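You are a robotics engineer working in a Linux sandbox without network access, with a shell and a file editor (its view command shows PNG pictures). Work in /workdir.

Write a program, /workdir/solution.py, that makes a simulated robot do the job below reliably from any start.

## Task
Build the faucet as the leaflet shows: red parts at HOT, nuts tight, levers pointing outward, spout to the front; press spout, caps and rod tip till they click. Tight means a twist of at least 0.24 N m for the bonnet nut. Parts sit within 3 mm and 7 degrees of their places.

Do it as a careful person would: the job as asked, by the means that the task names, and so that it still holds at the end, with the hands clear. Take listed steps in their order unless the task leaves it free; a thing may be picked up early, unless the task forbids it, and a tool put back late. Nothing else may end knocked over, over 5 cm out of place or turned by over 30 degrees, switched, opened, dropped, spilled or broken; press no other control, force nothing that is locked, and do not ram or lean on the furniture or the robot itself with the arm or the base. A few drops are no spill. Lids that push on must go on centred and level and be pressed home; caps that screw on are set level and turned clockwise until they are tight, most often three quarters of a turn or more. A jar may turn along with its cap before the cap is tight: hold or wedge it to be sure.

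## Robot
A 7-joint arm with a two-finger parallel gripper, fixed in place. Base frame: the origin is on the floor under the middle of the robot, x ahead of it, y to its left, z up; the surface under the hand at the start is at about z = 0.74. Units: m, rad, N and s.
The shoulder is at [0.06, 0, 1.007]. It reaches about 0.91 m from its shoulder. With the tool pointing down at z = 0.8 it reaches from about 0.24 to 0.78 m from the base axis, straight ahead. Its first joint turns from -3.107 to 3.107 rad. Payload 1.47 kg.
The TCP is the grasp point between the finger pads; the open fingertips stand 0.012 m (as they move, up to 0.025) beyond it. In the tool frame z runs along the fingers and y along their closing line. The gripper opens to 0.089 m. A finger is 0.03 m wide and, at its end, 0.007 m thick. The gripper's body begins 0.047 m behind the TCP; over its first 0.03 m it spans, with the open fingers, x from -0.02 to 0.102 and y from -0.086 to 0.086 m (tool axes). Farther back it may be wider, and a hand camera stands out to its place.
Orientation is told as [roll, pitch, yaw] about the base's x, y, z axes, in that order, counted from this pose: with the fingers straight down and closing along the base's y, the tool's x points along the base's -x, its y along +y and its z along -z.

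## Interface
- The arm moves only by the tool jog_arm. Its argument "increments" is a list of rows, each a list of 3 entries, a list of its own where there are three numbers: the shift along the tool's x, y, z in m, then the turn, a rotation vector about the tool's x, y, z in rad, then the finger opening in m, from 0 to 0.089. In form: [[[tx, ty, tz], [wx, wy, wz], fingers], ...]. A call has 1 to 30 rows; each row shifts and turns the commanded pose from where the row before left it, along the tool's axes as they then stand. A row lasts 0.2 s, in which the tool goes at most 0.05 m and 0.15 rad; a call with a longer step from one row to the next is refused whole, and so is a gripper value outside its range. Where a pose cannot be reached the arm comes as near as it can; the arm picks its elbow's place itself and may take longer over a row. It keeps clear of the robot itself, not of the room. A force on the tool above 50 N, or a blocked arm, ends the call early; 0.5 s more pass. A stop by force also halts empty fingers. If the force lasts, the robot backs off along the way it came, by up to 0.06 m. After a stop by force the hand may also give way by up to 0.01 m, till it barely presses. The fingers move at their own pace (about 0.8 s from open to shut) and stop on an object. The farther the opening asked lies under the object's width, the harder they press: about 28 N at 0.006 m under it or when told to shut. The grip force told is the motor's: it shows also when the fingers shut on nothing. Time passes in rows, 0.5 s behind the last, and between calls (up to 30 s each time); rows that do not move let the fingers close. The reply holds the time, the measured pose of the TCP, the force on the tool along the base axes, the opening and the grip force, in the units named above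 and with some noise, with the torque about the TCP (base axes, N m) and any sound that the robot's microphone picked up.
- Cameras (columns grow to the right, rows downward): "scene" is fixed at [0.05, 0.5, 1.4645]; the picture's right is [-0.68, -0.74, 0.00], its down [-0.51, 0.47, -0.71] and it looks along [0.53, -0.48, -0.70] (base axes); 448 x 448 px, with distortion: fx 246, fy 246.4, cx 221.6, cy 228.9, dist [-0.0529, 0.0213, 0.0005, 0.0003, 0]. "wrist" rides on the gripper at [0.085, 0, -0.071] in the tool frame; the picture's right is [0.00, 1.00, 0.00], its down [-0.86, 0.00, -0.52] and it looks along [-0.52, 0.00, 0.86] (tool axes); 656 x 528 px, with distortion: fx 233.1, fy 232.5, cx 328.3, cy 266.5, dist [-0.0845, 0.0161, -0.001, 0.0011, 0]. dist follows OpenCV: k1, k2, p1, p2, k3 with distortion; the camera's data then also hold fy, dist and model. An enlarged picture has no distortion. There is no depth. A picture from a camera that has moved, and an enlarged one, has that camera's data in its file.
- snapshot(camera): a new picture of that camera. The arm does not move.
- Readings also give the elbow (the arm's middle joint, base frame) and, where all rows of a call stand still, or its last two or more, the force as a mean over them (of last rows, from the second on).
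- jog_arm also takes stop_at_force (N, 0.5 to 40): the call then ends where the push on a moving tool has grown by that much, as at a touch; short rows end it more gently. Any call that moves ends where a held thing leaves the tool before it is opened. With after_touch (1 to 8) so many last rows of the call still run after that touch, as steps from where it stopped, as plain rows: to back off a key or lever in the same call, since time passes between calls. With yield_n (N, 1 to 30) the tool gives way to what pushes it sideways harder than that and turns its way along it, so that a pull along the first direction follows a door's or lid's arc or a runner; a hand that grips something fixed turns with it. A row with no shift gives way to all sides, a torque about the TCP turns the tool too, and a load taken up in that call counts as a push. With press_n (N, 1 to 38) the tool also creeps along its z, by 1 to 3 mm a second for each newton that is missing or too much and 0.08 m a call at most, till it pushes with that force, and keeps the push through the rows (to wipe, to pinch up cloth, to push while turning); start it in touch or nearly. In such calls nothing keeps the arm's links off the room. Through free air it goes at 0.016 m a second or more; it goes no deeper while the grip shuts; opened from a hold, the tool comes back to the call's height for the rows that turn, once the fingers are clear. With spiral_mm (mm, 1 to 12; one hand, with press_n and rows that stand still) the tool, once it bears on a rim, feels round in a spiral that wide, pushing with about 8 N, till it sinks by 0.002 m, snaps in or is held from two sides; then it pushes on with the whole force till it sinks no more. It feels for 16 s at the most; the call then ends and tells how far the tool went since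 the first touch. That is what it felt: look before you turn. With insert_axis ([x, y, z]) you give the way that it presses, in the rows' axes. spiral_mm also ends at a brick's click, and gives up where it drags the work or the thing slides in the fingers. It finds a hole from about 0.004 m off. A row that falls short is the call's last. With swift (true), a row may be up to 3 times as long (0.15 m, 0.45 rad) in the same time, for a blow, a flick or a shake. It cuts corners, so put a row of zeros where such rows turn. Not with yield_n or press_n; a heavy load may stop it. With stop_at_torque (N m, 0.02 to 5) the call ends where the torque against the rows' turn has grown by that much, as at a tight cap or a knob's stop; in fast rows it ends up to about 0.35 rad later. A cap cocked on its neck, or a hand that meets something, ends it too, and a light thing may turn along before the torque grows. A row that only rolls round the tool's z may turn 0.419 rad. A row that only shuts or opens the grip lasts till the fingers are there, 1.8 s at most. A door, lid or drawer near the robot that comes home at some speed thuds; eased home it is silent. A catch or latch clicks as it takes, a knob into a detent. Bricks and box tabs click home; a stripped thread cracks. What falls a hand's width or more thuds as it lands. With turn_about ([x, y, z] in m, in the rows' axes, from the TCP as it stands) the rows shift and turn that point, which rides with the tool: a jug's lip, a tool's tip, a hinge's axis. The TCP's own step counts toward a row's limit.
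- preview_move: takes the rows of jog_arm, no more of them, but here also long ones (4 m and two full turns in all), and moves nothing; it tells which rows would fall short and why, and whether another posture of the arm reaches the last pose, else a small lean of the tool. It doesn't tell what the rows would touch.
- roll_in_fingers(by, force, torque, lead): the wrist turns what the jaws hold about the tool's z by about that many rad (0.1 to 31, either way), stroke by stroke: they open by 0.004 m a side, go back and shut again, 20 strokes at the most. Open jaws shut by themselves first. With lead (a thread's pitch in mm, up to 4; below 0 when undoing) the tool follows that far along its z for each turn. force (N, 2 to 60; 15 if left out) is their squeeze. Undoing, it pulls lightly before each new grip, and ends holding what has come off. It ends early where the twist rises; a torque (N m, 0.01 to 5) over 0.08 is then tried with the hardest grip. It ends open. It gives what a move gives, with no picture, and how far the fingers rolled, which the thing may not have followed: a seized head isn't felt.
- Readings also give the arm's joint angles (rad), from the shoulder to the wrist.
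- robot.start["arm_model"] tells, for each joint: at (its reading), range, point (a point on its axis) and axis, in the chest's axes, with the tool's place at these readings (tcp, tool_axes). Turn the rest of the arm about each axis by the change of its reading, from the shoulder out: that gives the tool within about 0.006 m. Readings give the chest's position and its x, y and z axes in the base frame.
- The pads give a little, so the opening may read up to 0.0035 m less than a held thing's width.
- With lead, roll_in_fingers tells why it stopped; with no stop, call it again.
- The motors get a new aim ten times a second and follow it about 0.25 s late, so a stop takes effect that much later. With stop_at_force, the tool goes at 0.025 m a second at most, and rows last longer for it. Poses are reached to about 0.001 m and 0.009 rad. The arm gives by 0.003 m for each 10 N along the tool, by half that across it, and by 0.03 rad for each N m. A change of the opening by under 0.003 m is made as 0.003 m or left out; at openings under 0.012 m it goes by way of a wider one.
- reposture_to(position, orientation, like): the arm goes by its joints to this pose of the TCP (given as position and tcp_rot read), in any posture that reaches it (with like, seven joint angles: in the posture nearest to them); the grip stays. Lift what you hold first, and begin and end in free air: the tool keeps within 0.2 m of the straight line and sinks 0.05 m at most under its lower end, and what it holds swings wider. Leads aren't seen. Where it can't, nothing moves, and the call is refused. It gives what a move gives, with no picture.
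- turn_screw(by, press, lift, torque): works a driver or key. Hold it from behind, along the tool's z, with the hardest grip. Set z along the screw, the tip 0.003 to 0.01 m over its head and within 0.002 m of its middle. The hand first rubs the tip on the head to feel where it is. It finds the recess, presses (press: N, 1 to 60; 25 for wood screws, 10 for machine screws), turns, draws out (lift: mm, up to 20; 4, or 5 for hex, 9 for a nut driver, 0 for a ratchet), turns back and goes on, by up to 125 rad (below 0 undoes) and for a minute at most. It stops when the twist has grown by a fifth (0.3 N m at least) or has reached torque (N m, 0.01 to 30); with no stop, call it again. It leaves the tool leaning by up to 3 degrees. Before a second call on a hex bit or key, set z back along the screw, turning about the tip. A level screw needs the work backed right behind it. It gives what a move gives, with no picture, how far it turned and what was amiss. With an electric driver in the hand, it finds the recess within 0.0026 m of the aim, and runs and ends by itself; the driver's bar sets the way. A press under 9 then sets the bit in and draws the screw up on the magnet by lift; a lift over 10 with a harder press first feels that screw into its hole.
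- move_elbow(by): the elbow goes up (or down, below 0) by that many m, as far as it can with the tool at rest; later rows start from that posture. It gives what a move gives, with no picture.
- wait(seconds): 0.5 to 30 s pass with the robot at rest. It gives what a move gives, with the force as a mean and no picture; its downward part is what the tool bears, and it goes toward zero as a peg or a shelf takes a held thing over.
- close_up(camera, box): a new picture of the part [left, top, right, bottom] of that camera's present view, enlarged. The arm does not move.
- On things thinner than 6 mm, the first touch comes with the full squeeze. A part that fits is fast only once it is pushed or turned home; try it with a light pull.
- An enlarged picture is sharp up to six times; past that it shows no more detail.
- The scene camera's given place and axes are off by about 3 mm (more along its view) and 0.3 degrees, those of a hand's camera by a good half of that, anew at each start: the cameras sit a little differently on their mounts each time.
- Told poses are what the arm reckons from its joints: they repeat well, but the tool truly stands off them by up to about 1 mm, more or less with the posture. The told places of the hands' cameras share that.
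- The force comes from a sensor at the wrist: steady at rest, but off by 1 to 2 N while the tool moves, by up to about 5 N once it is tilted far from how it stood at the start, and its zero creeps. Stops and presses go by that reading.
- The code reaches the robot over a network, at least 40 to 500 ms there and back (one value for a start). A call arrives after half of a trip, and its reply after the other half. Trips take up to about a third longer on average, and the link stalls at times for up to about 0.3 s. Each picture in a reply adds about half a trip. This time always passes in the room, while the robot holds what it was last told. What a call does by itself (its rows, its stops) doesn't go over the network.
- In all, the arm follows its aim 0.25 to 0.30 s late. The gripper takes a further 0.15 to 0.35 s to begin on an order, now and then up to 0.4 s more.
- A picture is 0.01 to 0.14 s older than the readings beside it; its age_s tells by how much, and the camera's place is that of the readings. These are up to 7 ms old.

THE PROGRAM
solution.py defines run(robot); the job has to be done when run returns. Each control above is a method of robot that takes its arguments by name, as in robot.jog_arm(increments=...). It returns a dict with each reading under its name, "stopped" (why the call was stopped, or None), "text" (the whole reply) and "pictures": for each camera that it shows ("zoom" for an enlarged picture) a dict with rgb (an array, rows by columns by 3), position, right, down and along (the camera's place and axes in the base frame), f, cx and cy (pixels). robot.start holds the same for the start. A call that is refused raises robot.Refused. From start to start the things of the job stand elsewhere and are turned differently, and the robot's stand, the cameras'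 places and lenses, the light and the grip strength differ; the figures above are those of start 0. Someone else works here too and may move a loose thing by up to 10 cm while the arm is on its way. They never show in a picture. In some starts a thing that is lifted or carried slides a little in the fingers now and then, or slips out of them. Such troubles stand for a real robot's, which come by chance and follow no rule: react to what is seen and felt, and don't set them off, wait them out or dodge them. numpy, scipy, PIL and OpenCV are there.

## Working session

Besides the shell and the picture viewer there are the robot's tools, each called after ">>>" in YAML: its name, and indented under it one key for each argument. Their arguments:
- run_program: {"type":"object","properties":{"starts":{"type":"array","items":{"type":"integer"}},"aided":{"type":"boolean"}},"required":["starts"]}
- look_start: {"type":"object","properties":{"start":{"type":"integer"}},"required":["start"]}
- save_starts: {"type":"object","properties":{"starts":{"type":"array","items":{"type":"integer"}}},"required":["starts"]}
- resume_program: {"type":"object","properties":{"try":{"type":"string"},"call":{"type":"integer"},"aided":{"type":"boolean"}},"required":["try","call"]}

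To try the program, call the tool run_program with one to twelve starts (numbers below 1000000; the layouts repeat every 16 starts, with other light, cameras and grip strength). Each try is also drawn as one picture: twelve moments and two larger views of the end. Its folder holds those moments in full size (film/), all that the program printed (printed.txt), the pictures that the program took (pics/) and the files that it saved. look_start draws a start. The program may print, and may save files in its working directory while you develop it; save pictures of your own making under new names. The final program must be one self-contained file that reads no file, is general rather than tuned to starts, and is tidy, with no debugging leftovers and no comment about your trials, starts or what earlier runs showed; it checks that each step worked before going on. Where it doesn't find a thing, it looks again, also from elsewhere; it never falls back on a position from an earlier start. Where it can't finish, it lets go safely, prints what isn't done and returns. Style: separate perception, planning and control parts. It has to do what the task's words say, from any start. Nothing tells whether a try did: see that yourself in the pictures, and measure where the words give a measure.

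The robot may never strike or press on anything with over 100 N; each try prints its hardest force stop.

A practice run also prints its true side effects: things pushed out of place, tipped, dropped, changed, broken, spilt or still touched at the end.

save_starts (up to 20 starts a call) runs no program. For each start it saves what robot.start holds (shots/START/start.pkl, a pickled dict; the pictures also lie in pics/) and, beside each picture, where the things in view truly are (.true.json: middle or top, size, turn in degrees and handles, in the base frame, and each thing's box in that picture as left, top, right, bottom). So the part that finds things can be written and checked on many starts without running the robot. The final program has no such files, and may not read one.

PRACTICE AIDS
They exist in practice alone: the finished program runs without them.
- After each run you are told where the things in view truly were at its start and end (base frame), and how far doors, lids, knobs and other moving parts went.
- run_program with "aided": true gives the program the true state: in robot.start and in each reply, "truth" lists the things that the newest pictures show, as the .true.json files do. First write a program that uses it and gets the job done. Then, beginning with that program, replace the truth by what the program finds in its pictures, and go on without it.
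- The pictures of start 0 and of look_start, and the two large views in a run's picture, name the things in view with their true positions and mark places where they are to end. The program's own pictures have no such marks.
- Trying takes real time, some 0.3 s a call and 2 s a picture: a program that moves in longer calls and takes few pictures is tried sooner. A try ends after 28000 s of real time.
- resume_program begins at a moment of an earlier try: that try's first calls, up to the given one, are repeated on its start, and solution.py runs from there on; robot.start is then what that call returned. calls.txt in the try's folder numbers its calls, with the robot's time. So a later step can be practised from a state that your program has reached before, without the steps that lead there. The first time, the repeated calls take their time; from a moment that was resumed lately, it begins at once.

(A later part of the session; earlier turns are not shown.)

>>> run_program:
  starts: [100,101,102,103,104,105,106,107]
  aided: false

```text
start 100: the program ran to its end; ended at 1304 s after 598 calls; force stops 0; side effects: none; picture: runs/043_start100/film.png
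truly, at the start (base frame, m): red cartridge middle [0.555, 0.287, 0.785], turned -45.0 degrees; chrome bell cover middle [0.614, 0.018, 0.762], turned 18.0 degrees; faucet lever middle [0.442, 0.117, 0.757], turned -45.0 degrees; blue cartridge middle [0.272, 0.569, 0.785], turned -45.0 degrees; chrome bell cover middle [0.145, 0.335, 0.771], turned 102.0 degrees; faucet lever middle [0.08, 0.444, 0.757], turned -153.0 degrees; black base ring middle [0.15, 0.523, 0.754], turned 120.0 degrees; black base ring middle [0.385, 0.257, 0.754], turned -41.0 degrees; black base ring middle [0.36, 0.151, 0.754], turned -62.0 degrees; drain lift rod middle [0.127, 0.58, 0.794], turned -45.0 degrees; bonnet nut middle [0.608, 0.234, 0.758], turned -45.0 degrees; red index cap middle [0.53, 0.366, 0.755], turned -125.0 degrees; bonnet nut middle [0.219, 0.622, 0.758], turned -45.0 degrees; blue index cap middle [-0.016, 0.524, 0.755], turned 110.0 degrees; faucet spout middle [0.532, 0.066, 0.803], turned -45.0 degrees; brass rod tip middle [0.256, 0.368, 0.757], turned -162.0 degrees
truly, at the end (base frame, m): chrome bell cover middle [0.451, 0.321, 0.801], turned 63.0 degrees; faucet lever middle [0.468, 0.303, 0.833], turned -45.0 degrees; chrome bell cover middle [0.307, 0.465, 0.801], turned 89.0 degrees; faucet lever middle [0.288, 0.483, 0.833], turned 134.0 degrees; black base ring middle [0.306, 0.465, 0.774], turned 111.0 degrees; black base ring middle [0.378, 0.393, 0.774], turned -26.0 degrees; black base ring middle [0.45, 0.32, 0.774], turned -54.0 degrees; drain lift rod middle [0.405, 0.419, 0.814], turned -61.0 degrees; red index cap middle [0.306, 0.465, 0.848], turned -79.0 degrees; blue index cap middle [0.45, 0.321, 0.848], turned 45.0 degrees;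 faucet spout middle [0.349, 0.364, 0.834], turned -45.0 degrees; brass rod tip middle [0.405, 0.419, 0.862], turned -145.0 degrees; faucet deck middle [0.378, 0.393, 0.777], turned -45.0 degrees; faucet leaflet middle [0.521, 0.633, 0.873], turned -51.0 degrees; faucet parts board middle [0.336, 0.35, 0.756], turned -45.0 degrees
blue cartridge (right): the part left the fingers
The faucet is built.

start 101: the program ran to its end; ended at 1410 s after 675 calls; force stops 0; side effects: none; picture: runs/043_start101/film.png
truly, at the start (base frame, m): red cartridge middle [0.661, 0.322, 0.785], turned -45.0 degrees; chrome bell cover middle [0.718, 0.182, 0.771], turned 82.0 degrees; faucet lever middle [0.548, 0.152, 0.757], turned -45.0 degrees; blue cartridge middle [0.378, 0.605, 0.785], turned -45.0 degrees; chrome bell cover middle [0.277, 0.757, 0.771], turned 90.0 degrees; faucet lever middle [0.209, 0.492, 0.757], turned 135.0 degrees; black base ring middle [0.165, 0.641, 0.754], turned -144.0 degrees; black base ring middle [0.297, 0.417, 0.754], turned -31.0 degrees; black base ring middle [0.465, 0.262, 0.754], turned 100.0 degrees; drain lift rod middle [0.233, 0.615, 0.794], turned -45.0 degrees; bonnet nut middle [0.714, 0.269, 0.758], turned -45.0 degrees; red index cap middle [0.665, 0.372, 0.755], turned 147.0 degrees; bonnet nut middle [0.322, 0.672, 0.758], turned 132.0 degrees; blue index cap middle [0.212, 0.423, 0.755], turned -38.0 degrees; faucet spout middle [0.63, 0.109, 0.765], turned -37.0 degrees; brass rod tip middle [0.416, 0.317, 0.757], turned -124.0 degrees
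truly, at the end (base frame, m): chrome bell cover middle [0.557, 0.354, 0.801], turned 80.0 degrees; faucet lever middle [0.575, 0.337, 0.833], turned -44.0 degrees; chrome bell cover middle [0.412, 0.5, 0.801], turned 71.0 degrees; faucet lever middle [0.395, 0.517, 0.833], turned 135.0 degrees; black base ring middle [0.557, 0.355, 0.774], turned 142.0 degrees; black base ring middle [0.412, 0.5, 0.774], turned -36.0 degrees; black base ring middle [0.485, 0.428, 0.774], turned 110.0 degrees; drain lift rod middle [0.51, 0.454, 0.814], turned -70.0 degrees; red index cap middle [0.412, 0.5, 0.848], turned -177.0 degrees; blue index cap middle [0.557, 0.355, 0.848], turned -68.0 degrees; faucet spout middle [0.455, 0.399, 0.834], turned -45.0 degrees; brass rod tip middle [0.51, 0.454, 0.862], turned -111.0 degrees; faucet deck middle [0.484, 0.427, 0.777], turned -45.0 degrees; faucet leaflet middle [0.665, 0.624, 0.873], turned -35.0 degrees; faucet parts board middle [0.442, 0.385, 0.756], turned -45.0 degrees
bell (right): the part left the fingers
spout (stub): the part left the fingers
The faucet is built.

start 102: the program ran to its end; ended at 1318 s after 611 calls; force stops 0; side effects: none; picture: runs/043_start102/film.png
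truly, at the start (base frame, m): red cartridge middle [0.626, 0.287, 0.785], turned -45.0 degrees; chrome bell cover middle [0.752, 0.074, 0.762], turned 150.0 degrees; faucet lever middle [0.513, 0.117, 0.757], turned -45.0 degrees; blue cartridge middle [0.343, 0.569, 0.785], turned -45.0 degrees; chrome bell cover middle [0.193, 0.656, 0.771], turned -4.0 degrees; faucet lever middle [0.157, 0.444, 0.757], turned -154.0 degrees; black base ring middle [0.083, 0.469, 0.754], turned 36.0 degrees; black base ring middle [0.292, 0.394, 0.754], turned 152.0 degrees; black base ring middle [0.464, 0.199, 0.754], turned 59.0 degrees; drain lift rod middle [0.198, 0.58, 0.794], turned -45.0 degrees; bonnet nut middle [0.679, 0.234, 0.758], turned -45.0 degrees; red index cap middle [0.334, 0.246, 0.755], turned 116.0 degrees; bonnet nut middle [0.29, 0.622, 0.758], turned -45.0 degrees; blue index cap middle [0.058, 0.523, 0.755], turned 131.0 degrees; faucet spout middle [0.59, 0.088, 0.765], turned -65.0 degrees; brass rod tip middle [0.415, 0.292, 0.757], turned 75.0 degrees
truly, at the end (base frame, m): chrome bell cover middle [0.52, 0.32, 0.801], turned 180.0 degrees; faucet lever middle [0.538, 0.302, 0.833], turned -45.0 degrees; chrome bell cover middle [0.377, 0.465, 0.801], turned -31.0 degrees; faucet lever middle [0.358, 0.482, 0.833], turned 135.0 degrees; black base ring middle [0.521, 0.32, 0.774], turned -21.0 degrees; black base ring middle [0.376, 0.464, 0.774], turned 149.0 degrees; black base ring middle [0.448, 0.392, 0.774], turned 82.0 degrees; drain lift rod middle [0.475, 0.419, 0.814], turned -79.0 degrees; red index cap middle [0.377, 0.464, 0.848], turned 126.0 degrees; blue index cap middle [0.52, 0.32, 0.848], turned 75.0 degrees; faucet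 spout middle [0.42, 0.363, 0.834], turned -45.0 degrees; brass rod tip middle [0.475, 0.419, 0.862], turned 83.0 degrees; faucet deck middle [0.448, 0.392, 0.777], turned -45.0 degrees; faucet leaflet middle [0.596, 0.607, 0.873], turned -41.0 degrees; faucet parts board middle [0.406, 0.35, 0.756], turned -45.0 degrees
lever (left): the lever has moved
The faucet is built.

start 103: the program ran to its end; ended at 1078 s after 579 calls; force stops 0; side effects: none; picture: runs/043_start103/film.png
truly, at the start (base frame, m): red cartridge middle [0.661, 0.251, 0.785], turned -45.0 degrees; chrome bell cover middle [0.667, 0.15, 0.771], turned -87.0 degrees; faucet lever middle [0.548, 0.081, 0.757], turned -45.0 degrees; chrome bell cover middle [0.255, 0.698, 0.768], turned -62.0 degrees; faucet lever middle [0.23, 0.418, 0.757], turned 86.0 degrees; black base ring middle [0.256, 0.257, 0.752], turned -9.0 degrees; black base ring middle [0.339, 0.368, 0.754], turned 124.0 degrees; black base ring middle [0.484, 0.131, 0.754], turned 148.0 degrees; bonnet nut middle [0.714, 0.198, 0.758], turned -45.0 degrees; red index cap middle [0.521, 0.186, 0.755], turned -108.0 degrees; bonnet nut middle [0.325, 0.587, 0.758], turned -45.0 degrees; blue index cap middle [0.106, 0.543, 0.751], turned 149.0 degrees; faucet spout middle [0.639, 0.08, 0.765], turned -107.0 degrees; brass rod tip middle [0.456, 0.277, 0.757], turned 12.0 degrees; faucet parts board middle [0.442, 0.315, 0.756], turned -45.0 degrees; faucet deck middle [0.484, 0.357, 0.777], turned -45.0 degrees
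truly, at the end (base frame, m): chrome bell cover middle [0.412, 0.428, 0.801], turned -100.0 degrees; faucet lever middle [0.574, 0.266, 0.833], turned -45.0 degrees; chrome bell cover middle [0.557, 0.284, 0.801], turned -140.0 degrees; faucet lever middle [0.394, 0.446, 0.833], turned 135.0 degrees; black base ring middle [0.557, 0.285, 0.774], turned -29.0 degrees; black base ring middle [0.412, 0.429, 0.774], turned 128.0 degrees; black base ring middle [0.484, 0.357, 0.774], turned 173.0 degrees; drain lift rod middle [0.511, 0.383, 0.814], turned -77.0 degrees; red index cap middle [0.412, 0.429, 0.848], turned -61.0 degrees; blue index cap middle [0.557, 0.284, 0.848], turned 55.0 degrees; faucet spout middle [0.456, 0.328, 0.834], turned -44.0 degrees; brass rod tip middle [0.511, 0.383, 0.862], turned 3.0 degrees; faucet deck middle [0.484, 0.357, 0.777], turned -45.0 degrees; faucet leaflet middle [0.61, 0.565, 0.873], turned -49.0 degrees; faucet parts board middle [0.442, 0.315, 0.756], turned -45.0 degrees
The faucet is built.

start 104: the program ran to its end; ended at 3098 s after 1044 calls; force stops 0; side effects: none; picture: runs/043_start104/film.png
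truly, at the start (base frame, m): red cartridge middle [0.555, 0.286, 0.785], turned -45.0 degrees; chrome bell cover middle [0.741, 0.134, 0.762], turned 11.0 degrees; faucet lever middle [0.443, 0.131, 0.757], turned 126.0 degrees; blue cartridge middle [0.272, 0.569, 0.785], turned -45.0 degrees; chrome bell cover middle [-0.042, 0.462, 0.767], turned 34.0 degrees; faucet lever middle [0.102, 0.456, 0.757], turned 135.0 degrees; black base ring middle [0.293, 0.186, 0.754], turned 58.0 degrees; black base ring middle [0.187, 0.384, 0.754], turned 141.0 degrees; black base ring middle [0.414, 0.212, 0.754], turned 40.0 degrees; drain lift rod middle [0.127, 0.58, 0.794], turned -45.0 degrees; bonnet nut middle [0.608, 0.233, 0.758], turned -45.0 degrees; red index cap middle [0.525, 0.351, 0.755], turned -37.0 degrees; bonnet nut middle [0.236, 0.614, 0.758], turned 51.0 degrees; blue index cap middle [0.105, 0.643, 0.755], turned 174.0 degrees; faucet spout middle [0.532, 0.066, 0.803], turned -45.0 degrees; brass rod tip middle [0.329, 0.309, 0.757], turned 148.0 degrees
truly, at the end (base frame, m): chrome bell cover middle [0.451, 0.319, 0.801], turned 7.0 degrees; faucet lever middle [0.469, 0.302, 0.833], turned -44.0 degrees; chrome bell cover middle [0.306, 0.465, 0.801], turned 28.0 degrees; faucet lever middle [0.288, 0.482, 0.833], turned 135.0 degrees; black base ring middle [0.45, 0.32, 0.774], turned 54.0 degrees; black base ring middle [0.305, 0.464, 0.774], turned 134.0 degrees; black base ring middle [0.378, 0.392, 0.774], turned 65.0 degrees; drain lift rod middle [0.405, 0.418, 0.814], turned -72.0 degrees; red index cap middle [0.306, 0.464, 0.848], turned -12.0 degrees; blue index cap middle [0.451, 0.319, 0.848], turned 123.0 degrees; faucet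 spout middle [0.35, 0.363, 0.834], turned -44.0 degrees; brass rod tip middle [0.405, 0.418, 0.862], turned 156.0 degrees; faucet deck middle [0.378, 0.392, 0.777], turned -45.0 degrees; faucet leaflet middle [0.583, 0.52, 0.873], turned -42.0 degrees; faucet parts board middle [0.336, 0.35, 0.756], turned -45.0 degrees
bell (left): the part left the fingers
bell (left): the bell has moved
bell (left): the part left the fingers
bell (right): the bell is not where it was
spout (stub): the part left the fingers
spout (stub): something is in the way at the spout
spout (stub): something is in the way at the spout
spout (stub): the part left the fingers
The faucet is built.

start 105: the program ran to its end; ended at 1287 s after 564 calls; force stops 0; side effects: none; picture: runs/043_start105/film.png
truly, at the start (base frame, m): red cartridge middle [0.626, 0.287, 0.785], turned -45.0 degrees; chrome bell cover middle [0.757, 0.136, 0.77], turned -148.0 degrees; faucet lever middle [0.513, 0.117, 0.757], turned -45.0 degrees; blue cartridge middle [0.343, 0.569, 0.785], turned -45.0 degrees; chrome bell cover middle [0.11, 0.603, 0.771], turned 153.0 degrees; faucet lever middle [0.173, 0.456, 0.757], turned 135.0 degrees; black base ring middle [0.008, 0.498, 0.75], turned 82.0 degrees; black base ring middle [0.231, 0.353, 0.754], turned 161.0 degrees; black base ring middle [0.616, 0.352, 0.754], turned -135.0 degrees; drain lift rod middle [0.198, 0.58, 0.794], turned -45.0 degrees; bonnet nut middle [0.679, 0.234, 0.758], turned -45.0 degrees; red index cap middle [0.466, 0.251, 0.755], turned -92.0 degrees; bonnet nut middle [0.29, 0.622, 0.758], turned -45.0 degrees; blue index cap middle [0.226, 0.679, 0.755], turned 34.0 degrees; faucet spout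 middle [0.627, 0.08, 0.765], turned 48.0 degrees; brass rod tip middle [0.306, 0.384, 0.757], turned -47.0 degrees
truly, at the end (base frame, m): chrome bell cover middle [0.521, 0.321, 0.801], turned -93.0 degrees; faucet lever middle [0.539, 0.303, 0.833], turned -45.0 degrees; chrome bell cover middle [0.377, 0.465, 0.801], turned 119.0 degrees; faucet lever middle [0.358, 0.483, 0.833], turned 135.0 degrees; black base ring middle [0.521, 0.321, 0.774], turned 81.0 degrees; black base ring middle [0.376, 0.465, 0.774], turned 155.0 degrees; black base ring middle [0.448, 0.393, 0.774], turned -171.0 degrees; drain lift rod middle [0.475, 0.419, 0.814], turned -78.0 degrees; red index cap middle [0.376, 0.465, 0.848], turned 9.0 degrees; blue index cap middle [0.521, 0.321, 0.848], turned -10.0 degrees; faucet spout middle [0.42, 0.364, 0.834], turned -45.0 degrees; brass rod tip middle [0.475, 0.419, 0.862], turned -26.0 degrees; faucet deck middle [0.449, 0.393, 0.777], turned -45.0 degrees; faucet leaflet middle [0.681, 0.547, 0.873], turned -57.0 degrees; faucet parts board middle [0.406, 0.35, 0.756], turned -45.0 degrees
The faucet is built.

start 106: the program ran to its end; ended at 1104 s after 579 calls; force stops 0; side effects: none; picture: runs/043_start106/film.png
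truly, at the start (base frame, m): red cartridge middle [0.661, 0.181, 0.785], turned -45.0 degrees; chrome bell cover middle [0.744, -0.059, 0.762], turned 137.0 degrees; faucet lever middle [0.548, 0.011, 0.757], turned -45.0 degrees; blue cartridge middle [0.378, 0.463, 0.785], turned -45.0 degrees; chrome bell cover middle [0.184, 0.248, 0.768], turned 85.0 degrees; faucet lever middle [0.221, 0.35, 0.757], turned -43.0 degrees; black base ring middle [0.186, 0.445, 0.754], turned -49.0 degrees; black base ring middle [0.306, 0.378, 0.754], turned 60.0 degrees; black base ring middle [0.445, 0.084, 0.754], turned 49.0 degrees; drain lift rod middle [0.233, 0.474, 0.794], turned -45.0 degrees; bonnet nut middle [0.714, 0.128, 0.758], turned -45.0 degrees; red index cap middle [0.337, 0.303, 0.755], turned -163.0 degrees; bonnet nut middle [0.325, 0.516, 0.758], turned -45.0 degrees; blue index cap middle [0.12, 0.334, 0.755], turned -87.0 degrees; faucet spout middle [0.638, -0.04, 0.803], turned -45.0 degrees; brass rod tip middle [0.405, 0.175, 0.757], turned 172.0 degrees
truly, at the end (base frame, m): chrome bell cover middle [0.411, 0.358, 0.801], turned -165.0 degrees; faucet lever middle [0.575, 0.197, 0.833], turned -45.0 degrees; chrome bell cover middle [0.557, 0.215, 0.801], turned 63.0 degrees; faucet lever middle [0.394, 0.376, 0.833], turned 135.0 degrees; black base ring middle [0.556, 0.214, 0.774], turned -101.0 degrees; black base ring middle [0.411, 0.358, 0.774], turned 78.0 degrees; black base ring middle [0.484, 0.287, 0.774], turned 74.0 degrees; drain lift rod middle [0.51, 0.312, 0.814], turned -84.0 degrees; red index cap middle [0.412, 0.358, 0.848], turned -105.0 degrees; blue index cap middle [0.557, 0.215, 0.848], turned -143.0 degrees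; faucet spout middle [0.456, 0.257, 0.834], turned -44.0 degrees; brass rod tip middle [0.51, 0.312, 0.862], turned -174.0 degrees; faucet deck middle [0.484, 0.286, 0.777], turned -45.0 degrees; faucet leaflet middle [0.677, 0.447, 0.873], turned -48.0 degrees; faucet parts board middle [0.442, 0.244, 0.756], turned -45.0 degrees
The faucet is built.

start 107: the program ran to its end; ended at 1354 s after 605 calls; force stops 0; side effects: none; picture: runs/043_start107/film.png
truly, at the start (base frame, m): red cartridge middle [0.696, 0.287, 0.785], turned -45.0 degrees; chrome bell cover middle [0.808, 0.074, 0.762], turned 33.0 degrees; faucet lever middle [0.583, 0.117, 0.757], turned -45.0 degrees; blue cartridge middle [0.413, 0.569, 0.785], turned -45.0 degrees; chrome bell cover middle [0.276, 0.653, 0.771], turned -64.0 degrees; faucet lever middle [0.244, 0.456, 0.757], turned 135.0 degrees; black base ring middle [0.353, 0.263, 0.754], turned -46.0 degrees; black base ring middle [0.289, 0.36, 0.754], turned 77.0 degrees; black base ring middle [0.633, 0.209, 0.754], turned -45.0 degrees; drain lift rod middle [0.268, 0.58, 0.794], turned -45.0 degrees; bonnet nut middle [0.756, 0.246, 0.758], turned 109.0 degrees; red index cap middle [0.562, 0.223, 0.755], turned -94.0 degrees; bonnet nut middle [0.36, 0.622, 0.758], turned -45.0 degrees; blue index cap middle [0.393, 0.648, 0.755], turned -147.0 degrees; faucet spout middle [0.673, 0.066, 0.803], turned -45.0 degrees; brass rod tip middle [0.51, 0.253, 0.757], turned 92.0 degrees
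truly, at the end (base frame, m): chrome bell cover middle [0.59, 0.32, 0.801], turned 76.0 degrees; faucet lever middle [0.609, 0.303, 0.833], turned -45.0 degrees; chrome bell cover middle [0.447, 0.464, 0.801], turned -83.0 degrees; faucet lever middle [0.429, 0.482, 0.833], turned 135.0 degrees; black base ring middle [0.519, 0.393, 0.774], turned -55.0 degrees; black base ring middle [0.446, 0.465, 0.774], turned 72.0 degrees; black base ring middle [0.591, 0.32, 0.774], turned -96.0 degrees; drain lift rod middle [0.545, 0.419, 0.814], turned -73.0 degrees; red index cap middle [0.447, 0.464, 0.848], turned -52.0 degrees; blue index cap middle [0.591, 0.32, 0.848], turned -174.0 degrees; faucet spout middle [0.49, 0.364, 0.834], turned -45.0 degrees; brass rod tip middle [0.545, 0.419, 0.862], turned 137.0 degrees; faucet deck middle [0.519, 0.392, 0.777], turned -45.0 degrees; faucet leaflet middle [0.656, 0.633, 0.873], turned -46.0 degrees; faucet parts board middle [0.477, 0.35, 0.756], turned -45.0 degrees
ring (stub): the ring has moved
The faucet is built.
```

View /workdir/runs/043_start104/film.png

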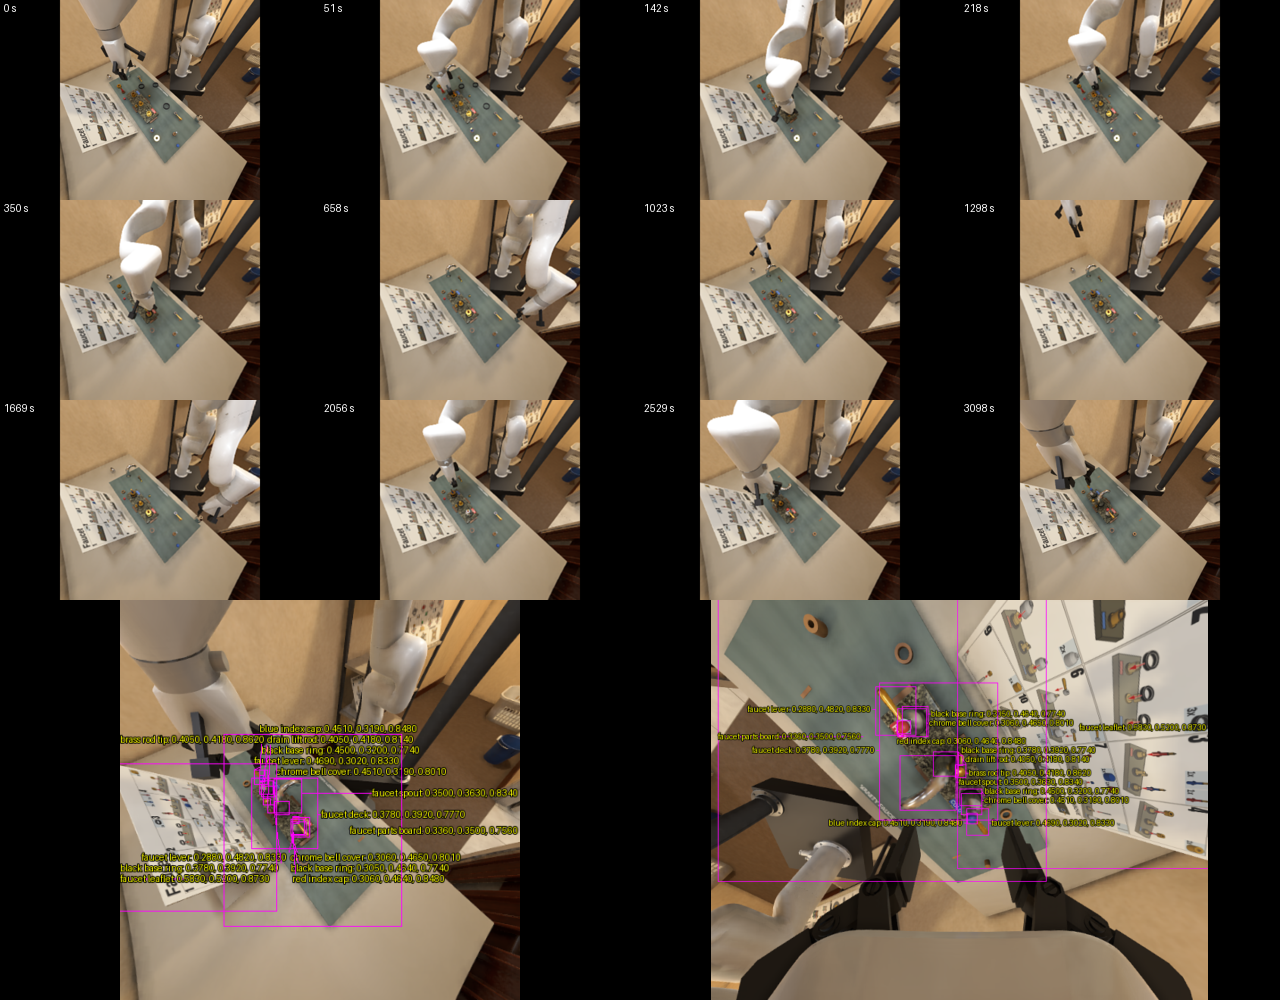

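```bash
cd /workdir && ls runs/043_start104 && cat runs/043_start104/printed.txt && head -20 runs/043_start104/calls.txt && grep -n -i -E "thud|stopp|leav|left" runs/043_start104/calls.txt | head -60
```

```text
calls.txt
film
film.png
pics
printed.txt
solution.py
bell (left): the part left the fingers
bell (left): the bell has moved
bell (left): the part left the fingers
bell (right): the bell is not where it was
spout (stub): the part left the fingers
spout (stub): something is in the way at the spout
spout (stub): something is in the way at the spout
spout (stub): the part left the fingers
The faucet is built.
1 0.1 s snapshot
2 0.6 s snapshot
3 5.4 s jog_arm
4 5.7 s snapshot
5 7.8 s jog_arm
6 8.1 s snapshot
7 8.7 s close_up
8 14.2 s jog_arm
9 15.2 s jog_arm
10 18.7 s jog_arm
11 20.0 s jog_arm
12 24.0 s jog_arm
13 24.3 s close_up
14 28.2 s jog_arm
15 28.5 s close_up
16 32.3 s jog_arm
17 32.6 s close_up
18 35.1 s jog_arm
19 35.4 s close_up
20 39.0 s jog_arm
```

```bash
cd /workdir && cmp solution.py runs/043_start104/solution.py && echo same
```

```text
same
```

>>> run_program:
  starts: [108,109,110,111,112,113,114,115]
  aided: false

```text
start 108: the program ran to its end; ended at 1543 s after 757 calls; force stops 0; side effects: none; picture: runs/044_start108/film.png
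truly, at the start (base frame, m): red cartridge middle [0.626, 0.357, 0.785], turned -45.0 degrees; chrome bell cover middle [0.799, 0.211, 0.762], turned 99.0 degrees; faucet lever middle [0.528, 0.199, 0.757], turned 117.0 degrees; blue cartridge middle [0.343, 0.64, 0.785], turned -45.0 degrees; chrome bell cover middle [0.013, 0.601, 0.768], turned -123.0 degrees; faucet lever middle [0.173, 0.527, 0.757], turned 135.0 degrees; black base ring middle [0.114, 0.489, 0.754], turned -35.0 degrees; black base ring middle [0.419, 0.226, 0.754], turned 95.0 degrees; black base ring middle [0.562, 0.28, 0.754], turned -45.0 degrees; drain lift rod middle [0.198, 0.651, 0.794], turned -45.0 degrees; bonnet nut middle [0.684, 0.294, 0.758], turned 58.0 degrees; red index cap middle [0.469, 0.32, 0.755], turned -146.0 degrees; bonnet nut middle [0.29, 0.693, 0.758], turned -45.0 degrees; blue index cap middle [0.111, 0.665, 0.755], turned -48.0 degrees; faucet spout middle [0.608, 0.115, 0.765], turned 50.0 degrees; brass rod tip middle [0.317, 0.34, 0.757], turned 174.0 degrees
truly, at the end (base frame, m): chrome bell cover middle [0.376, 0.535, 0.801], turned 133.0 degrees; faucet lever middle [0.538, 0.373, 0.833], turned -45.0 degrees; chrome bell cover middle [0.52, 0.39, 0.801], turned -172.0 degrees; faucet lever middle [0.359, 0.554, 0.833], turned 135.0 degrees; black base ring middle [0.376, 0.535, 0.774], turned -64.0 degrees; black base ring middle [0.52, 0.39, 0.774], turned 109.0 degrees; black base ring middle [0.449, 0.464, 0.774], turned -33.0 degrees; drain lift rod middle [0.475, 0.489, 0.814], turned -92.0 degrees; red index cap middle [0.376, 0.535, 0.848], turned -92.0 degrees; blue index cap middle [0.52, 0.39, 0.848], turned -89.0 degrees; faucet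 spout middle [0.42, 0.434, 0.834], turned -45.0 degrees; brass rod tip middle [0.475, 0.489, 0.862], turned 169.0 degrees; faucet deck middle [0.449, 0.463, 0.777], turned -45.0 degrees; faucet leaflet middle [0.638, 0.636, 0.873], turned -39.0 degrees; faucet parts board middle [0.406, 0.421, 0.756], turned -45.0 degrees
nut (right): the part left the fingers
lever (left): the part left the fingers
spout (stub): the part left the fingers
The faucet is built.

start 109: the program ran to its end; ended at 1166 s after 542 calls; force stops 0; side effects: none; picture: runs/044_start109/film.png
truly, at the start (base frame, m): red cartridge middle [0.595, -0.19, 0.785], turned -90.0 degrees; chrome bell cover middle [0.606, -0.377, 0.771], turned -1.0 degrees; faucet lever middle [0.378, -0.234, 0.757], turned -171.0 degrees; blue cartridge middle [0.595, 0.21, 0.785], turned -90.0 degrees; chrome bell cover middle [0.326, 0.245, 0.771], turned 70.0 degrees; faucet lever middle [0.395, 0.25, 0.757], turned 90.0 degrees; black base ring middle [0.305, 0.337, 0.751], turned -22.0 degrees; black base ring middle [0.364, 0.105, 0.754], turned -70.0 degrees; black base ring middle [0.385, -0.167, 0.754], turned -88.0 degrees; drain lift rod middle [0.5, 0.32, 0.794], turned -90.0 degrees; bonnet nut middle [0.595, -0.265, 0.758], turned -90.0 degrees; red index cap middle [0.623, -0.116, 0.755], turned -180.0 degrees; bonnet nut middle [0.579, 0.278, 0.758], turned -157.0 degrees; blue index cap middle [0.588, 0.399, 0.755], turned -6.0 degrees; faucet spout middle [0.423, -0.33, 0.803], turned -90.0 degrees; brass rod tip middle [0.432, 0.002, 0.757], turned 54.0 degrees
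truly, at the end (base frame, m): chrome bell cover middle [0.545, -0.093, 0.801], turned 28.0 degrees; faucet lever middle [0.545, -0.118, 0.833], turned -90.0 degrees; chrome bell cover middle [0.546, 0.112, 0.801], turned 42.0 degrees; faucet lever middle [0.545, 0.137, 0.833], turned 90.0 degrees; black base ring middle [0.545, -0.093, 0.774], turned -52.0 degrees; black base ring middle [0.545, 0.112, 0.774], turned -79.0 degrees; black base ring middle [0.545, 0.01, 0.774], turned -65.0 degrees; drain lift rod middle [0.582, 0.01, 0.814], turned -131.0 degrees; red index cap middle [0.545, 0.112, 0.848], turned -160.0 degrees; blue index cap middle [0.545, -0.093, 0.848], turned -52.0 degrees; faucet spout middle [0.504, 0.01, 0.834], turned -90.0 degrees; brass rod tip middle [0.582, 0.01, 0.862], turned 50.0 degrees; faucet deck middle [0.545, 0.01, 0.777], turned -90.0 degrees; faucet leaflet middle [0.815, -0.004, 0.873], turned -75.0 degrees; faucet parts board middle [0.485, 0.01, 0.756], turned -90.0 degrees
The faucet is built.

start 110: the program ran to its end; ended at 1147 s after 544 calls; force stops 0; side effects: none; picture: runs/044_start110/film.png
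truly, at the start (base frame, m): red cartridge middle [0.545, -0.29, 0.785], turned -90.0 degrees; chrome bell cover middle [0.49, -0.421, 0.771], turned 100.0 degrees; faucet lever middle [0.345, -0.33, 0.757], turned -90.0 degrees; blue cartridge middle [0.545, 0.11, 0.785], turned -90.0 degrees; chrome bell cover middle [0.281, 0.224, 0.771], turned -69.0 degrees; faucet lever middle [0.357, 0.149, 0.757], turned -6.0 degrees; black base ring middle [0.456, 0.284, 0.754], turned 105.0 degrees; black base ring middle [0.314, 0.006, 0.754], turned -29.0 degrees; black base ring middle [0.416, -0.295, 0.754], turned -152.0 degrees; drain lift rod middle [0.45, 0.22, 0.794], turned -90.0 degrees; bonnet nut middle [0.545, -0.365, 0.758], turned -90.0 degrees; red index cap middle [0.406, -0.233, 0.755], turned 172.0 degrees; bonnet nut middle [0.545, 0.185, 0.758], turned -90.0 degrees; blue index cap middle [0.376, 0.299, 0.755], turned 162.0 degrees; faucet spout middle [0.373, -0.43, 0.803], turned -90.0 degrees; brass rod tip middle [0.385, -0.166, 0.757], turned -5.0 degrees
truly, at the end (base frame, m): chrome bell cover middle [0.495, -0.192, 0.801], turned 127.0 degrees; faucet lever middle [0.495, -0.217, 0.833], turned -90.0 degrees; chrome bell cover middle [0.495, 0.012, 0.801], turned -118.0 degrees; faucet lever middle [0.495, 0.037, 0.833], turned 90.0 degrees; black base ring middle [0.495, -0.192, 0.774], turned 44.0 degrees; black base ring middle [0.494, 0.012, 0.774], turned -41.0 degrees; black base ring middle [0.495, -0.09, 0.774], turned -119.0 degrees; drain lift rod middle [0.532, -0.09, 0.814], turned -127.0 degrees; red index cap middle [0.495, 0.012, 0.848], turned -150.0 degrees; blue index cap middle [0.495, -0.192, 0.848], turned 96.0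 degrees; faucet spout middle [0.454, -0.091, 0.834], turned -89.0 degrees; brass rod tip middle [0.532, -0.09, 0.862], turned 32.0 degrees; faucet leaflet middle [0.727, -0.059, 0.873], turned -94.0 degrees; faucet deck middle [0.495, -0.09, 0.777], turned -90.0 degrees; faucet parts board middle [0.435, -0.09, 0.756], turned -90.0 degrees
The faucet is built.

start 111: the program ran to its end; ended at 1050 s after 554 calls; force stops 0; side effects: none; picture: runs/044_start111/film.png
truly, at the start (base frame, m): red cartridge middle [0.732, 0.251, 0.785], turned -45.0 degrees; chrome bell cover middle [0.863, 0.065, 0.762], turned 37.0 degrees; faucet lever middle [0.619, 0.081, 0.757], turned -45.0 degrees; blue cartridge middle [0.449, 0.534, 0.785], turned -45.0 degrees; chrome bell cover middle [0.142, 0.425, 0.767], turned 65.0 degrees; faucet lever middle [0.279, 0.421, 0.757], turned 135.0 degrees; black base ring middle [0.368, 0.258, 0.754], turned -153.0 degrees; black base ring middle [0.344, 0.342, 0.754], turned 61.0 degrees; black base ring middle [0.667, 0.206, 0.754], turned 46.0 degrees; drain lift rod middle [0.304, 0.545, 0.794], turned -45.0 degrees; bonnet nut middle [0.785, 0.198, 0.758], turned -45.0 degrees; red index cap middle [0.555, 0.21, 0.755], turned 28.0 degrees; bonnet nut middle [0.393, 0.601, 0.758], turned 9.0 degrees; blue index cap middle [0.373, 0.539, 0.755], turned 69.0 degrees; faucet spout middle [0.709, 0.031, 0.803], turned -45.0 degrees; brass rod tip middle [0.47, 0.207, 0.757], turned 50.0 degrees
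truly, at the end (base frame, m): chrome bell cover middle [0.627, 0.284, 0.801], turned 77.0 degrees; faucet lever middle [0.645, 0.267, 0.833], turned -45.0 degrees; chrome bell cover middle [0.482, 0.429, 0.801], turned 34.0 degrees; faucet lever middle [0.465, 0.447, 0.833], turned 135.0 degrees; black base ring middle [0.627, 0.286, 0.774], turned -171.0 degrees; black base ring middle [0.482, 0.429, 0.774], turned 54.0 degrees; black base ring middle [0.555, 0.357, 0.774], turned 114.0 degrees; drain lift rod middle [0.581, 0.383, 0.814], turned -80.0 degrees; red index cap middle [0.482, 0.429, 0.848], turned 82.0 degrees; blue index cap middle [0.627, 0.285, 0.848], turned 43.0 degrees; faucet spout middle [0.526, 0.328, 0.834], turned -44.0 degrees; brass rod tip middle [0.581, 0.383, 0.862], turned 60.0 degrees; faucet deck middle [0.555, 0.357, 0.777], turned -45.0 degrees; faucet leaflet middle [0.725, 0.535, 0.873], turned -48.0 degrees; faucet parts board middle [0.513, 0.315, 0.756], turned -45.0 degrees
The faucet is built.

start 112: the program ran to its end; ended at 1741 s after 756 calls; force stops 0; side effects: none; picture: runs/044_start112/film.png
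truly, at the start (base frame, m): red cartridge middle [0.595, -0.19, 0.785], turned -90.0 degrees; chrome bell cover middle [0.53, -0.315, 0.771], turned -95.0 degrees; faucet lever middle [0.401, -0.224, 0.757], turned 155.0 degrees; blue cartridge middle [0.595, 0.21, 0.785], turned -90.0 degrees; chrome bell cover middle [0.334, 0.345, 0.771], turned 55.0 degrees; faucet lever middle [0.408, 0.234, 0.757], turned 110.0 degrees; black base ring middle [0.317, 0.262, 0.753], turned -45.0 degrees; black base ring middle [0.417, 0.142, 0.754], turned -137.0 degrees; black base ring middle [0.495, -0.2, 0.754], turned -90.0 degrees; drain lift rod middle [0.5, 0.32, 0.794], turned -90.0 degrees; bonnet nut middle [0.595, -0.265, 0.758], turned -90.0 degrees; red index cap middle [0.466, -0.141, 0.755], turned 157.0 degrees; bonnet nut middle [0.595, 0.285, 0.758], turned -90.0 degrees; blue index cap middle [0.423, 0.393, 0.755], turned -32.0 degrees; faucet spout middle [0.423, -0.33, 0.803], turned -90.0 degrees; brass rod tip middle [0.436, -0.083, 0.757], turned 25.0 degrees
truly, at the end (base frame, m): chrome bell cover middle [0.545, -0.093, 0.801], turned -74.0 degrees; faucet lever middle [0.544, -0.118, 0.833], turned -89.0 degrees; chrome bell cover middle [0.544, 0.111, 0.801], turned 10.0 degrees; faucet lever middle [0.544, 0.137, 0.833], turned 90.0 degrees; black base ring middle [0.545, -0.093, 0.774], turned -76.0 degrees; black base ring middle [0.545, 0.111, 0.774], turned -147.0 degrees; black base ring middle [0.544, 0.01, 0.774], turned -70.0 degrees; drain lift rod middle [0.581, 0.01, 0.814], turned -131.0 degrees; red index cap middle [0.544, 0.112, 0.848], turned -58.0 degrees; blue index cap middle [0.544, -0.093, 0.848], turned -90.0 degrees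; faucet spout middle [0.504, 0.01, 0.834], turned -90.0 degrees; brass rod tip middle [0.581, 0.01, 0.862], turned 66.0 degrees; faucet deck middle [0.544, 0.009, 0.777], turned -90.0 degrees; faucet leaflet middle [0.787, 0.075, 0.873], turned -90.0 degrees; faucet parts board middle [0.485, 0.01, 0.756], turned -90.0 degrees
lever (right): the lever has moved
lever (right): the lever is held badly
rod (guide): the rod does not sit right
spout (stub): the part left the fingers
spout (stub): the part left the fingers
The faucet is built.

start 113: the program ran to its end; ended at 1052 s after 411 calls; force stops 0; side effects: none; picture: runs/044_start113/film.png
truly, at the start (base frame, m): red cartridge middle [0.59, 0.322, 0.785], turned -45.0 degrees; chrome bell cover middle [0.693, 0.137, 0.768], turned -143.0 degrees; faucet lever middle [0.477, 0.152, 0.757], turned -45.0 degrees; blue cartridge middle [0.307, 0.605, 0.785], turned -45.0 degrees; chrome bell cover middle [0.048, 0.492, 0.771], turned 65.0 degrees; faucet lever middle [0.138, 0.492, 0.757], turned 135.0 degrees; black base ring middle [0.214, 0.78, 0.75], turned 46.0 degrees; black base ring middle [0.265, 0.565, 0.754], turned -94.0 degrees; black base ring middle [0.436, 0.238, 0.754], turned -136.0 degrees; drain lift rod middle [0.162, 0.615, 0.794], turned -45.0 degrees; bonnet nut middle [0.662, 0.269, 0.758], turned -45.0 degrees; red index cap middle [0.62, 0.343, 0.755], turned 157.0 degrees; bonnet nut middle [0.254, 0.658, 0.758], turned -45.0 degrees; blue index cap middle [0.114, 0.393, 0.746], turned 144.0 degrees; faucet spout middle [0.567, 0.101, 0.803], turned -45.0 degrees; brass rod tip middle [0.353, 0.316, 0.757], turned -39.0 degrees
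truly, at the end (base frame, m): red cartridge middle [0.59, 0.322, 0.785], turned -45.0 degrees; chrome bell cover middle [0.693, 0.137, 0.768], turned -143.0 degrees; faucet lever middle [0.477, 0.152, 0.757], turned -45.0 degrees; chrome bell cover middle [0.048, 0.492, 0.771], turned 65.0 degrees; faucet lever middle [0.138, 0.492, 0.757], turned 135.0 degrees; black base ring middle [0.26, 0.867, 0.745], turned 32.0 degrees; black base ring middle [0.413, 0.428, 0.774], turned -115.0 degrees; drain lift rod middle [0.162, 0.615, 0.794], turned -45.0 degrees; bonnet nut middle [0.662, 0.269, 0.758], turned -45.0 degrees; bonnet nut middle [0.254, 0.658, 0.758], turned -45.0 degrees; faucet spout middle [0.568, 0.101, 0.803], turned -45.0 degrees
ring (right): the ring has moved
ring (right): the hand cannot get at the ring
ring (right): the hand cannot get at the ring
ring (right): the hand cannot get at the ring
ring (right): the hand cannot get at the ring
ring (right): the hand cannot get at the ring
ring (right): the hand cannot get at the ring
Stopped: ring (right) failed again and again. Not done: ring (right), red cartridge (left), blue cartridge (right), nut (left), nut (right), bell (left), bell (right), lever (left), lever (right), red cap (left), blue cap (right), rod (guide), tip (guide), spout (stub).

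start 114: the program ran to its end; ended at 1128 s after 582 calls; force stops 0; side effects: none; picture: runs/044_start114/film.png
truly, at the start (base frame, m): red cartridge middle [0.661, 0.322, 0.785], turned -45.0 degrees; chrome bell cover middle [0.651, 0.209, 0.771], turned 95.0 degrees; faucet lever middle [0.548, 0.152, 0.757], turned -45.0 degrees; blue cartridge middle [0.378, 0.605, 0.785], turned -45.0 degrees; chrome bell cover middle [0.144, 0.662, 0.768], turned 150.0 degrees; faucet lever middle [0.209, 0.492, 0.757], turned 135.0 degrees; black base ring middle [0.301, 0.541, 0.754], turned -45.0 degrees; black base ring middle [0.308, 0.392, 0.754], turned -45.0 degrees; black base ring middle [0.47, 0.192, 0.754], turned -74.0 degrees; drain lift rod middle [0.233, 0.615, 0.794], turned -45.0 degrees; bonnet nut middle [0.714, 0.269, 0.758], turned -45.0 degrees; red index cap middle [0.619, 0.294, 0.755], turned -35.0 degrees; bonnet nut middle [0.313, 0.653, 0.758], turned -24.0 degrees; blue index cap middle [0.355, 0.697, 0.755], turned -169.0 degrees; faucet spout middle [0.638, 0.101, 0.803], turned -45.0 degrees; brass rod tip middle [0.412, 0.325, 0.757], turned 122.0 degrees
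truly, at the end (base frame, m): chrome bell cover middle [0.412, 0.499, 0.801], turned 109.0 degrees; faucet lever middle [0.574, 0.337, 0.833], turned -45.0 degrees; chrome bell cover middle [0.556, 0.355, 0.801], turned 104.0 degrees; faucet lever middle [0.394, 0.517, 0.833], turned 135.0 degrees; black base ring middle [0.412, 0.5, 0.774], turned -58.0 degrees; black base ring middle [0.484, 0.427, 0.774], turned -57.0 degrees; black base ring middle [0.556, 0.356, 0.774], turned -102.0 degrees; drain lift rod middle [0.51, 0.453, 0.814], turned -77.0 degrees; red index cap middle [0.412, 0.499, 0.848], turned 64.0 degrees; blue index cap middle [0.556, 0.355, 0.848], turned 160.0 degrees; faucet spout middle [0.455, 0.399, 0.834], turned -45.0 degrees; brass rod tip middle [0.51, 0.453, 0.862], turned 128.0 degrees; faucet deck middle [0.484, 0.427, 0.777], turned -45.0 degrees; faucet leaflet middle [0.724, 0.541, 0.873], turned -52.0 degrees; faucet parts board middle [0.442, 0.385, 0.756], turned -45.0 degrees
ring (right): the ring has moved
The faucet is built.

start 115: the program ran to its end; ended at 1205 s after 577 calls; force stops 0; side effects: none; picture: runs/044_start115/film.png
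truly, at the start (base frame, m): red cartridge middle [0.696, 0.287, 0.785], turned -45.0 degrees; chrome bell cover middle [0.824, 0.084, 0.762], turned -146.0 degrees; faucet lever middle [0.583, 0.117, 0.757], turned -45.0 degrees; blue cartridge middle [0.413, 0.569, 0.785], turned -45.0 degrees; chrome bell cover middle [0.243, 0.336, 0.769], turned 143.0 degrees; faucet lever middle [0.244, 0.456, 0.757], turned 135.0 degrees; black base ring middle [0.136, 0.467, 0.754], turned -39.0 degrees; black base ring middle [0.327, 0.39, 0.754], turned -78.0 degrees; black base ring middle [0.609, 0.19, 0.754], turned 165.0 degrees; drain lift rod middle [0.268, 0.58, 0.794], turned -45.0 degrees; bonnet nut middle [0.749, 0.245, 0.758], turned -77.0 degrees; red index cap middle [0.717, 0.334, 0.755], turned -148.0 degrees; bonnet nut middle [0.36, 0.622, 0.758], turned -45.0 degrees; blue index cap middle [0.29, 0.656, 0.755], turned -1.0 degrees; faucet spout middle [0.673, 0.066, 0.803], turned -45.0 degrees; brass rod tip middle [0.46, 0.319, 0.757], turned 135.0 degrees
truly, at the end (base frame, m): chrome bell cover middle [0.447, 0.464, 0.801], turned -85.0 degrees; faucet lever middle [0.609, 0.302, 0.833], turned -44.0 degrees; chrome bell cover middle [0.591, 0.32, 0.801], turned 118.0 degrees; faucet lever middle [0.429, 0.482, 0.833], turned 135.0 degrees; black base ring middle [0.591, 0.321, 0.774], turned -91.0 degrees; black base ring middle [0.447, 0.464, 0.774], turned -81.0 degrees; black base ring middle [0.519, 0.393, 0.774], turned -168.0 degrees; drain lift rod middle [0.545, 0.419, 0.814], turned -74.0 degrees; red index cap middle [0.447, 0.464, 0.848], turned -128.0 degrees; blue index cap middle [0.591, 0.32, 0.848], turned -33.0 degrees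; faucet spout middle [0.491, 0.363, 0.834], turned -44.0 degrees; brass rod tip middle [0.545, 0.419, 0.862], turned 138.0 degrees; faucet deck middle [0.519, 0.392, 0.777], turned -45.0 degrees; faucet parts board middle [0.477, 0.35, 0.756], turned -45.0 degrees; faucet leaflet middle [0.666, 0.631, 0.873], turned -31.0 degrees
lever (left): the lever has moved
The faucet is built.
```

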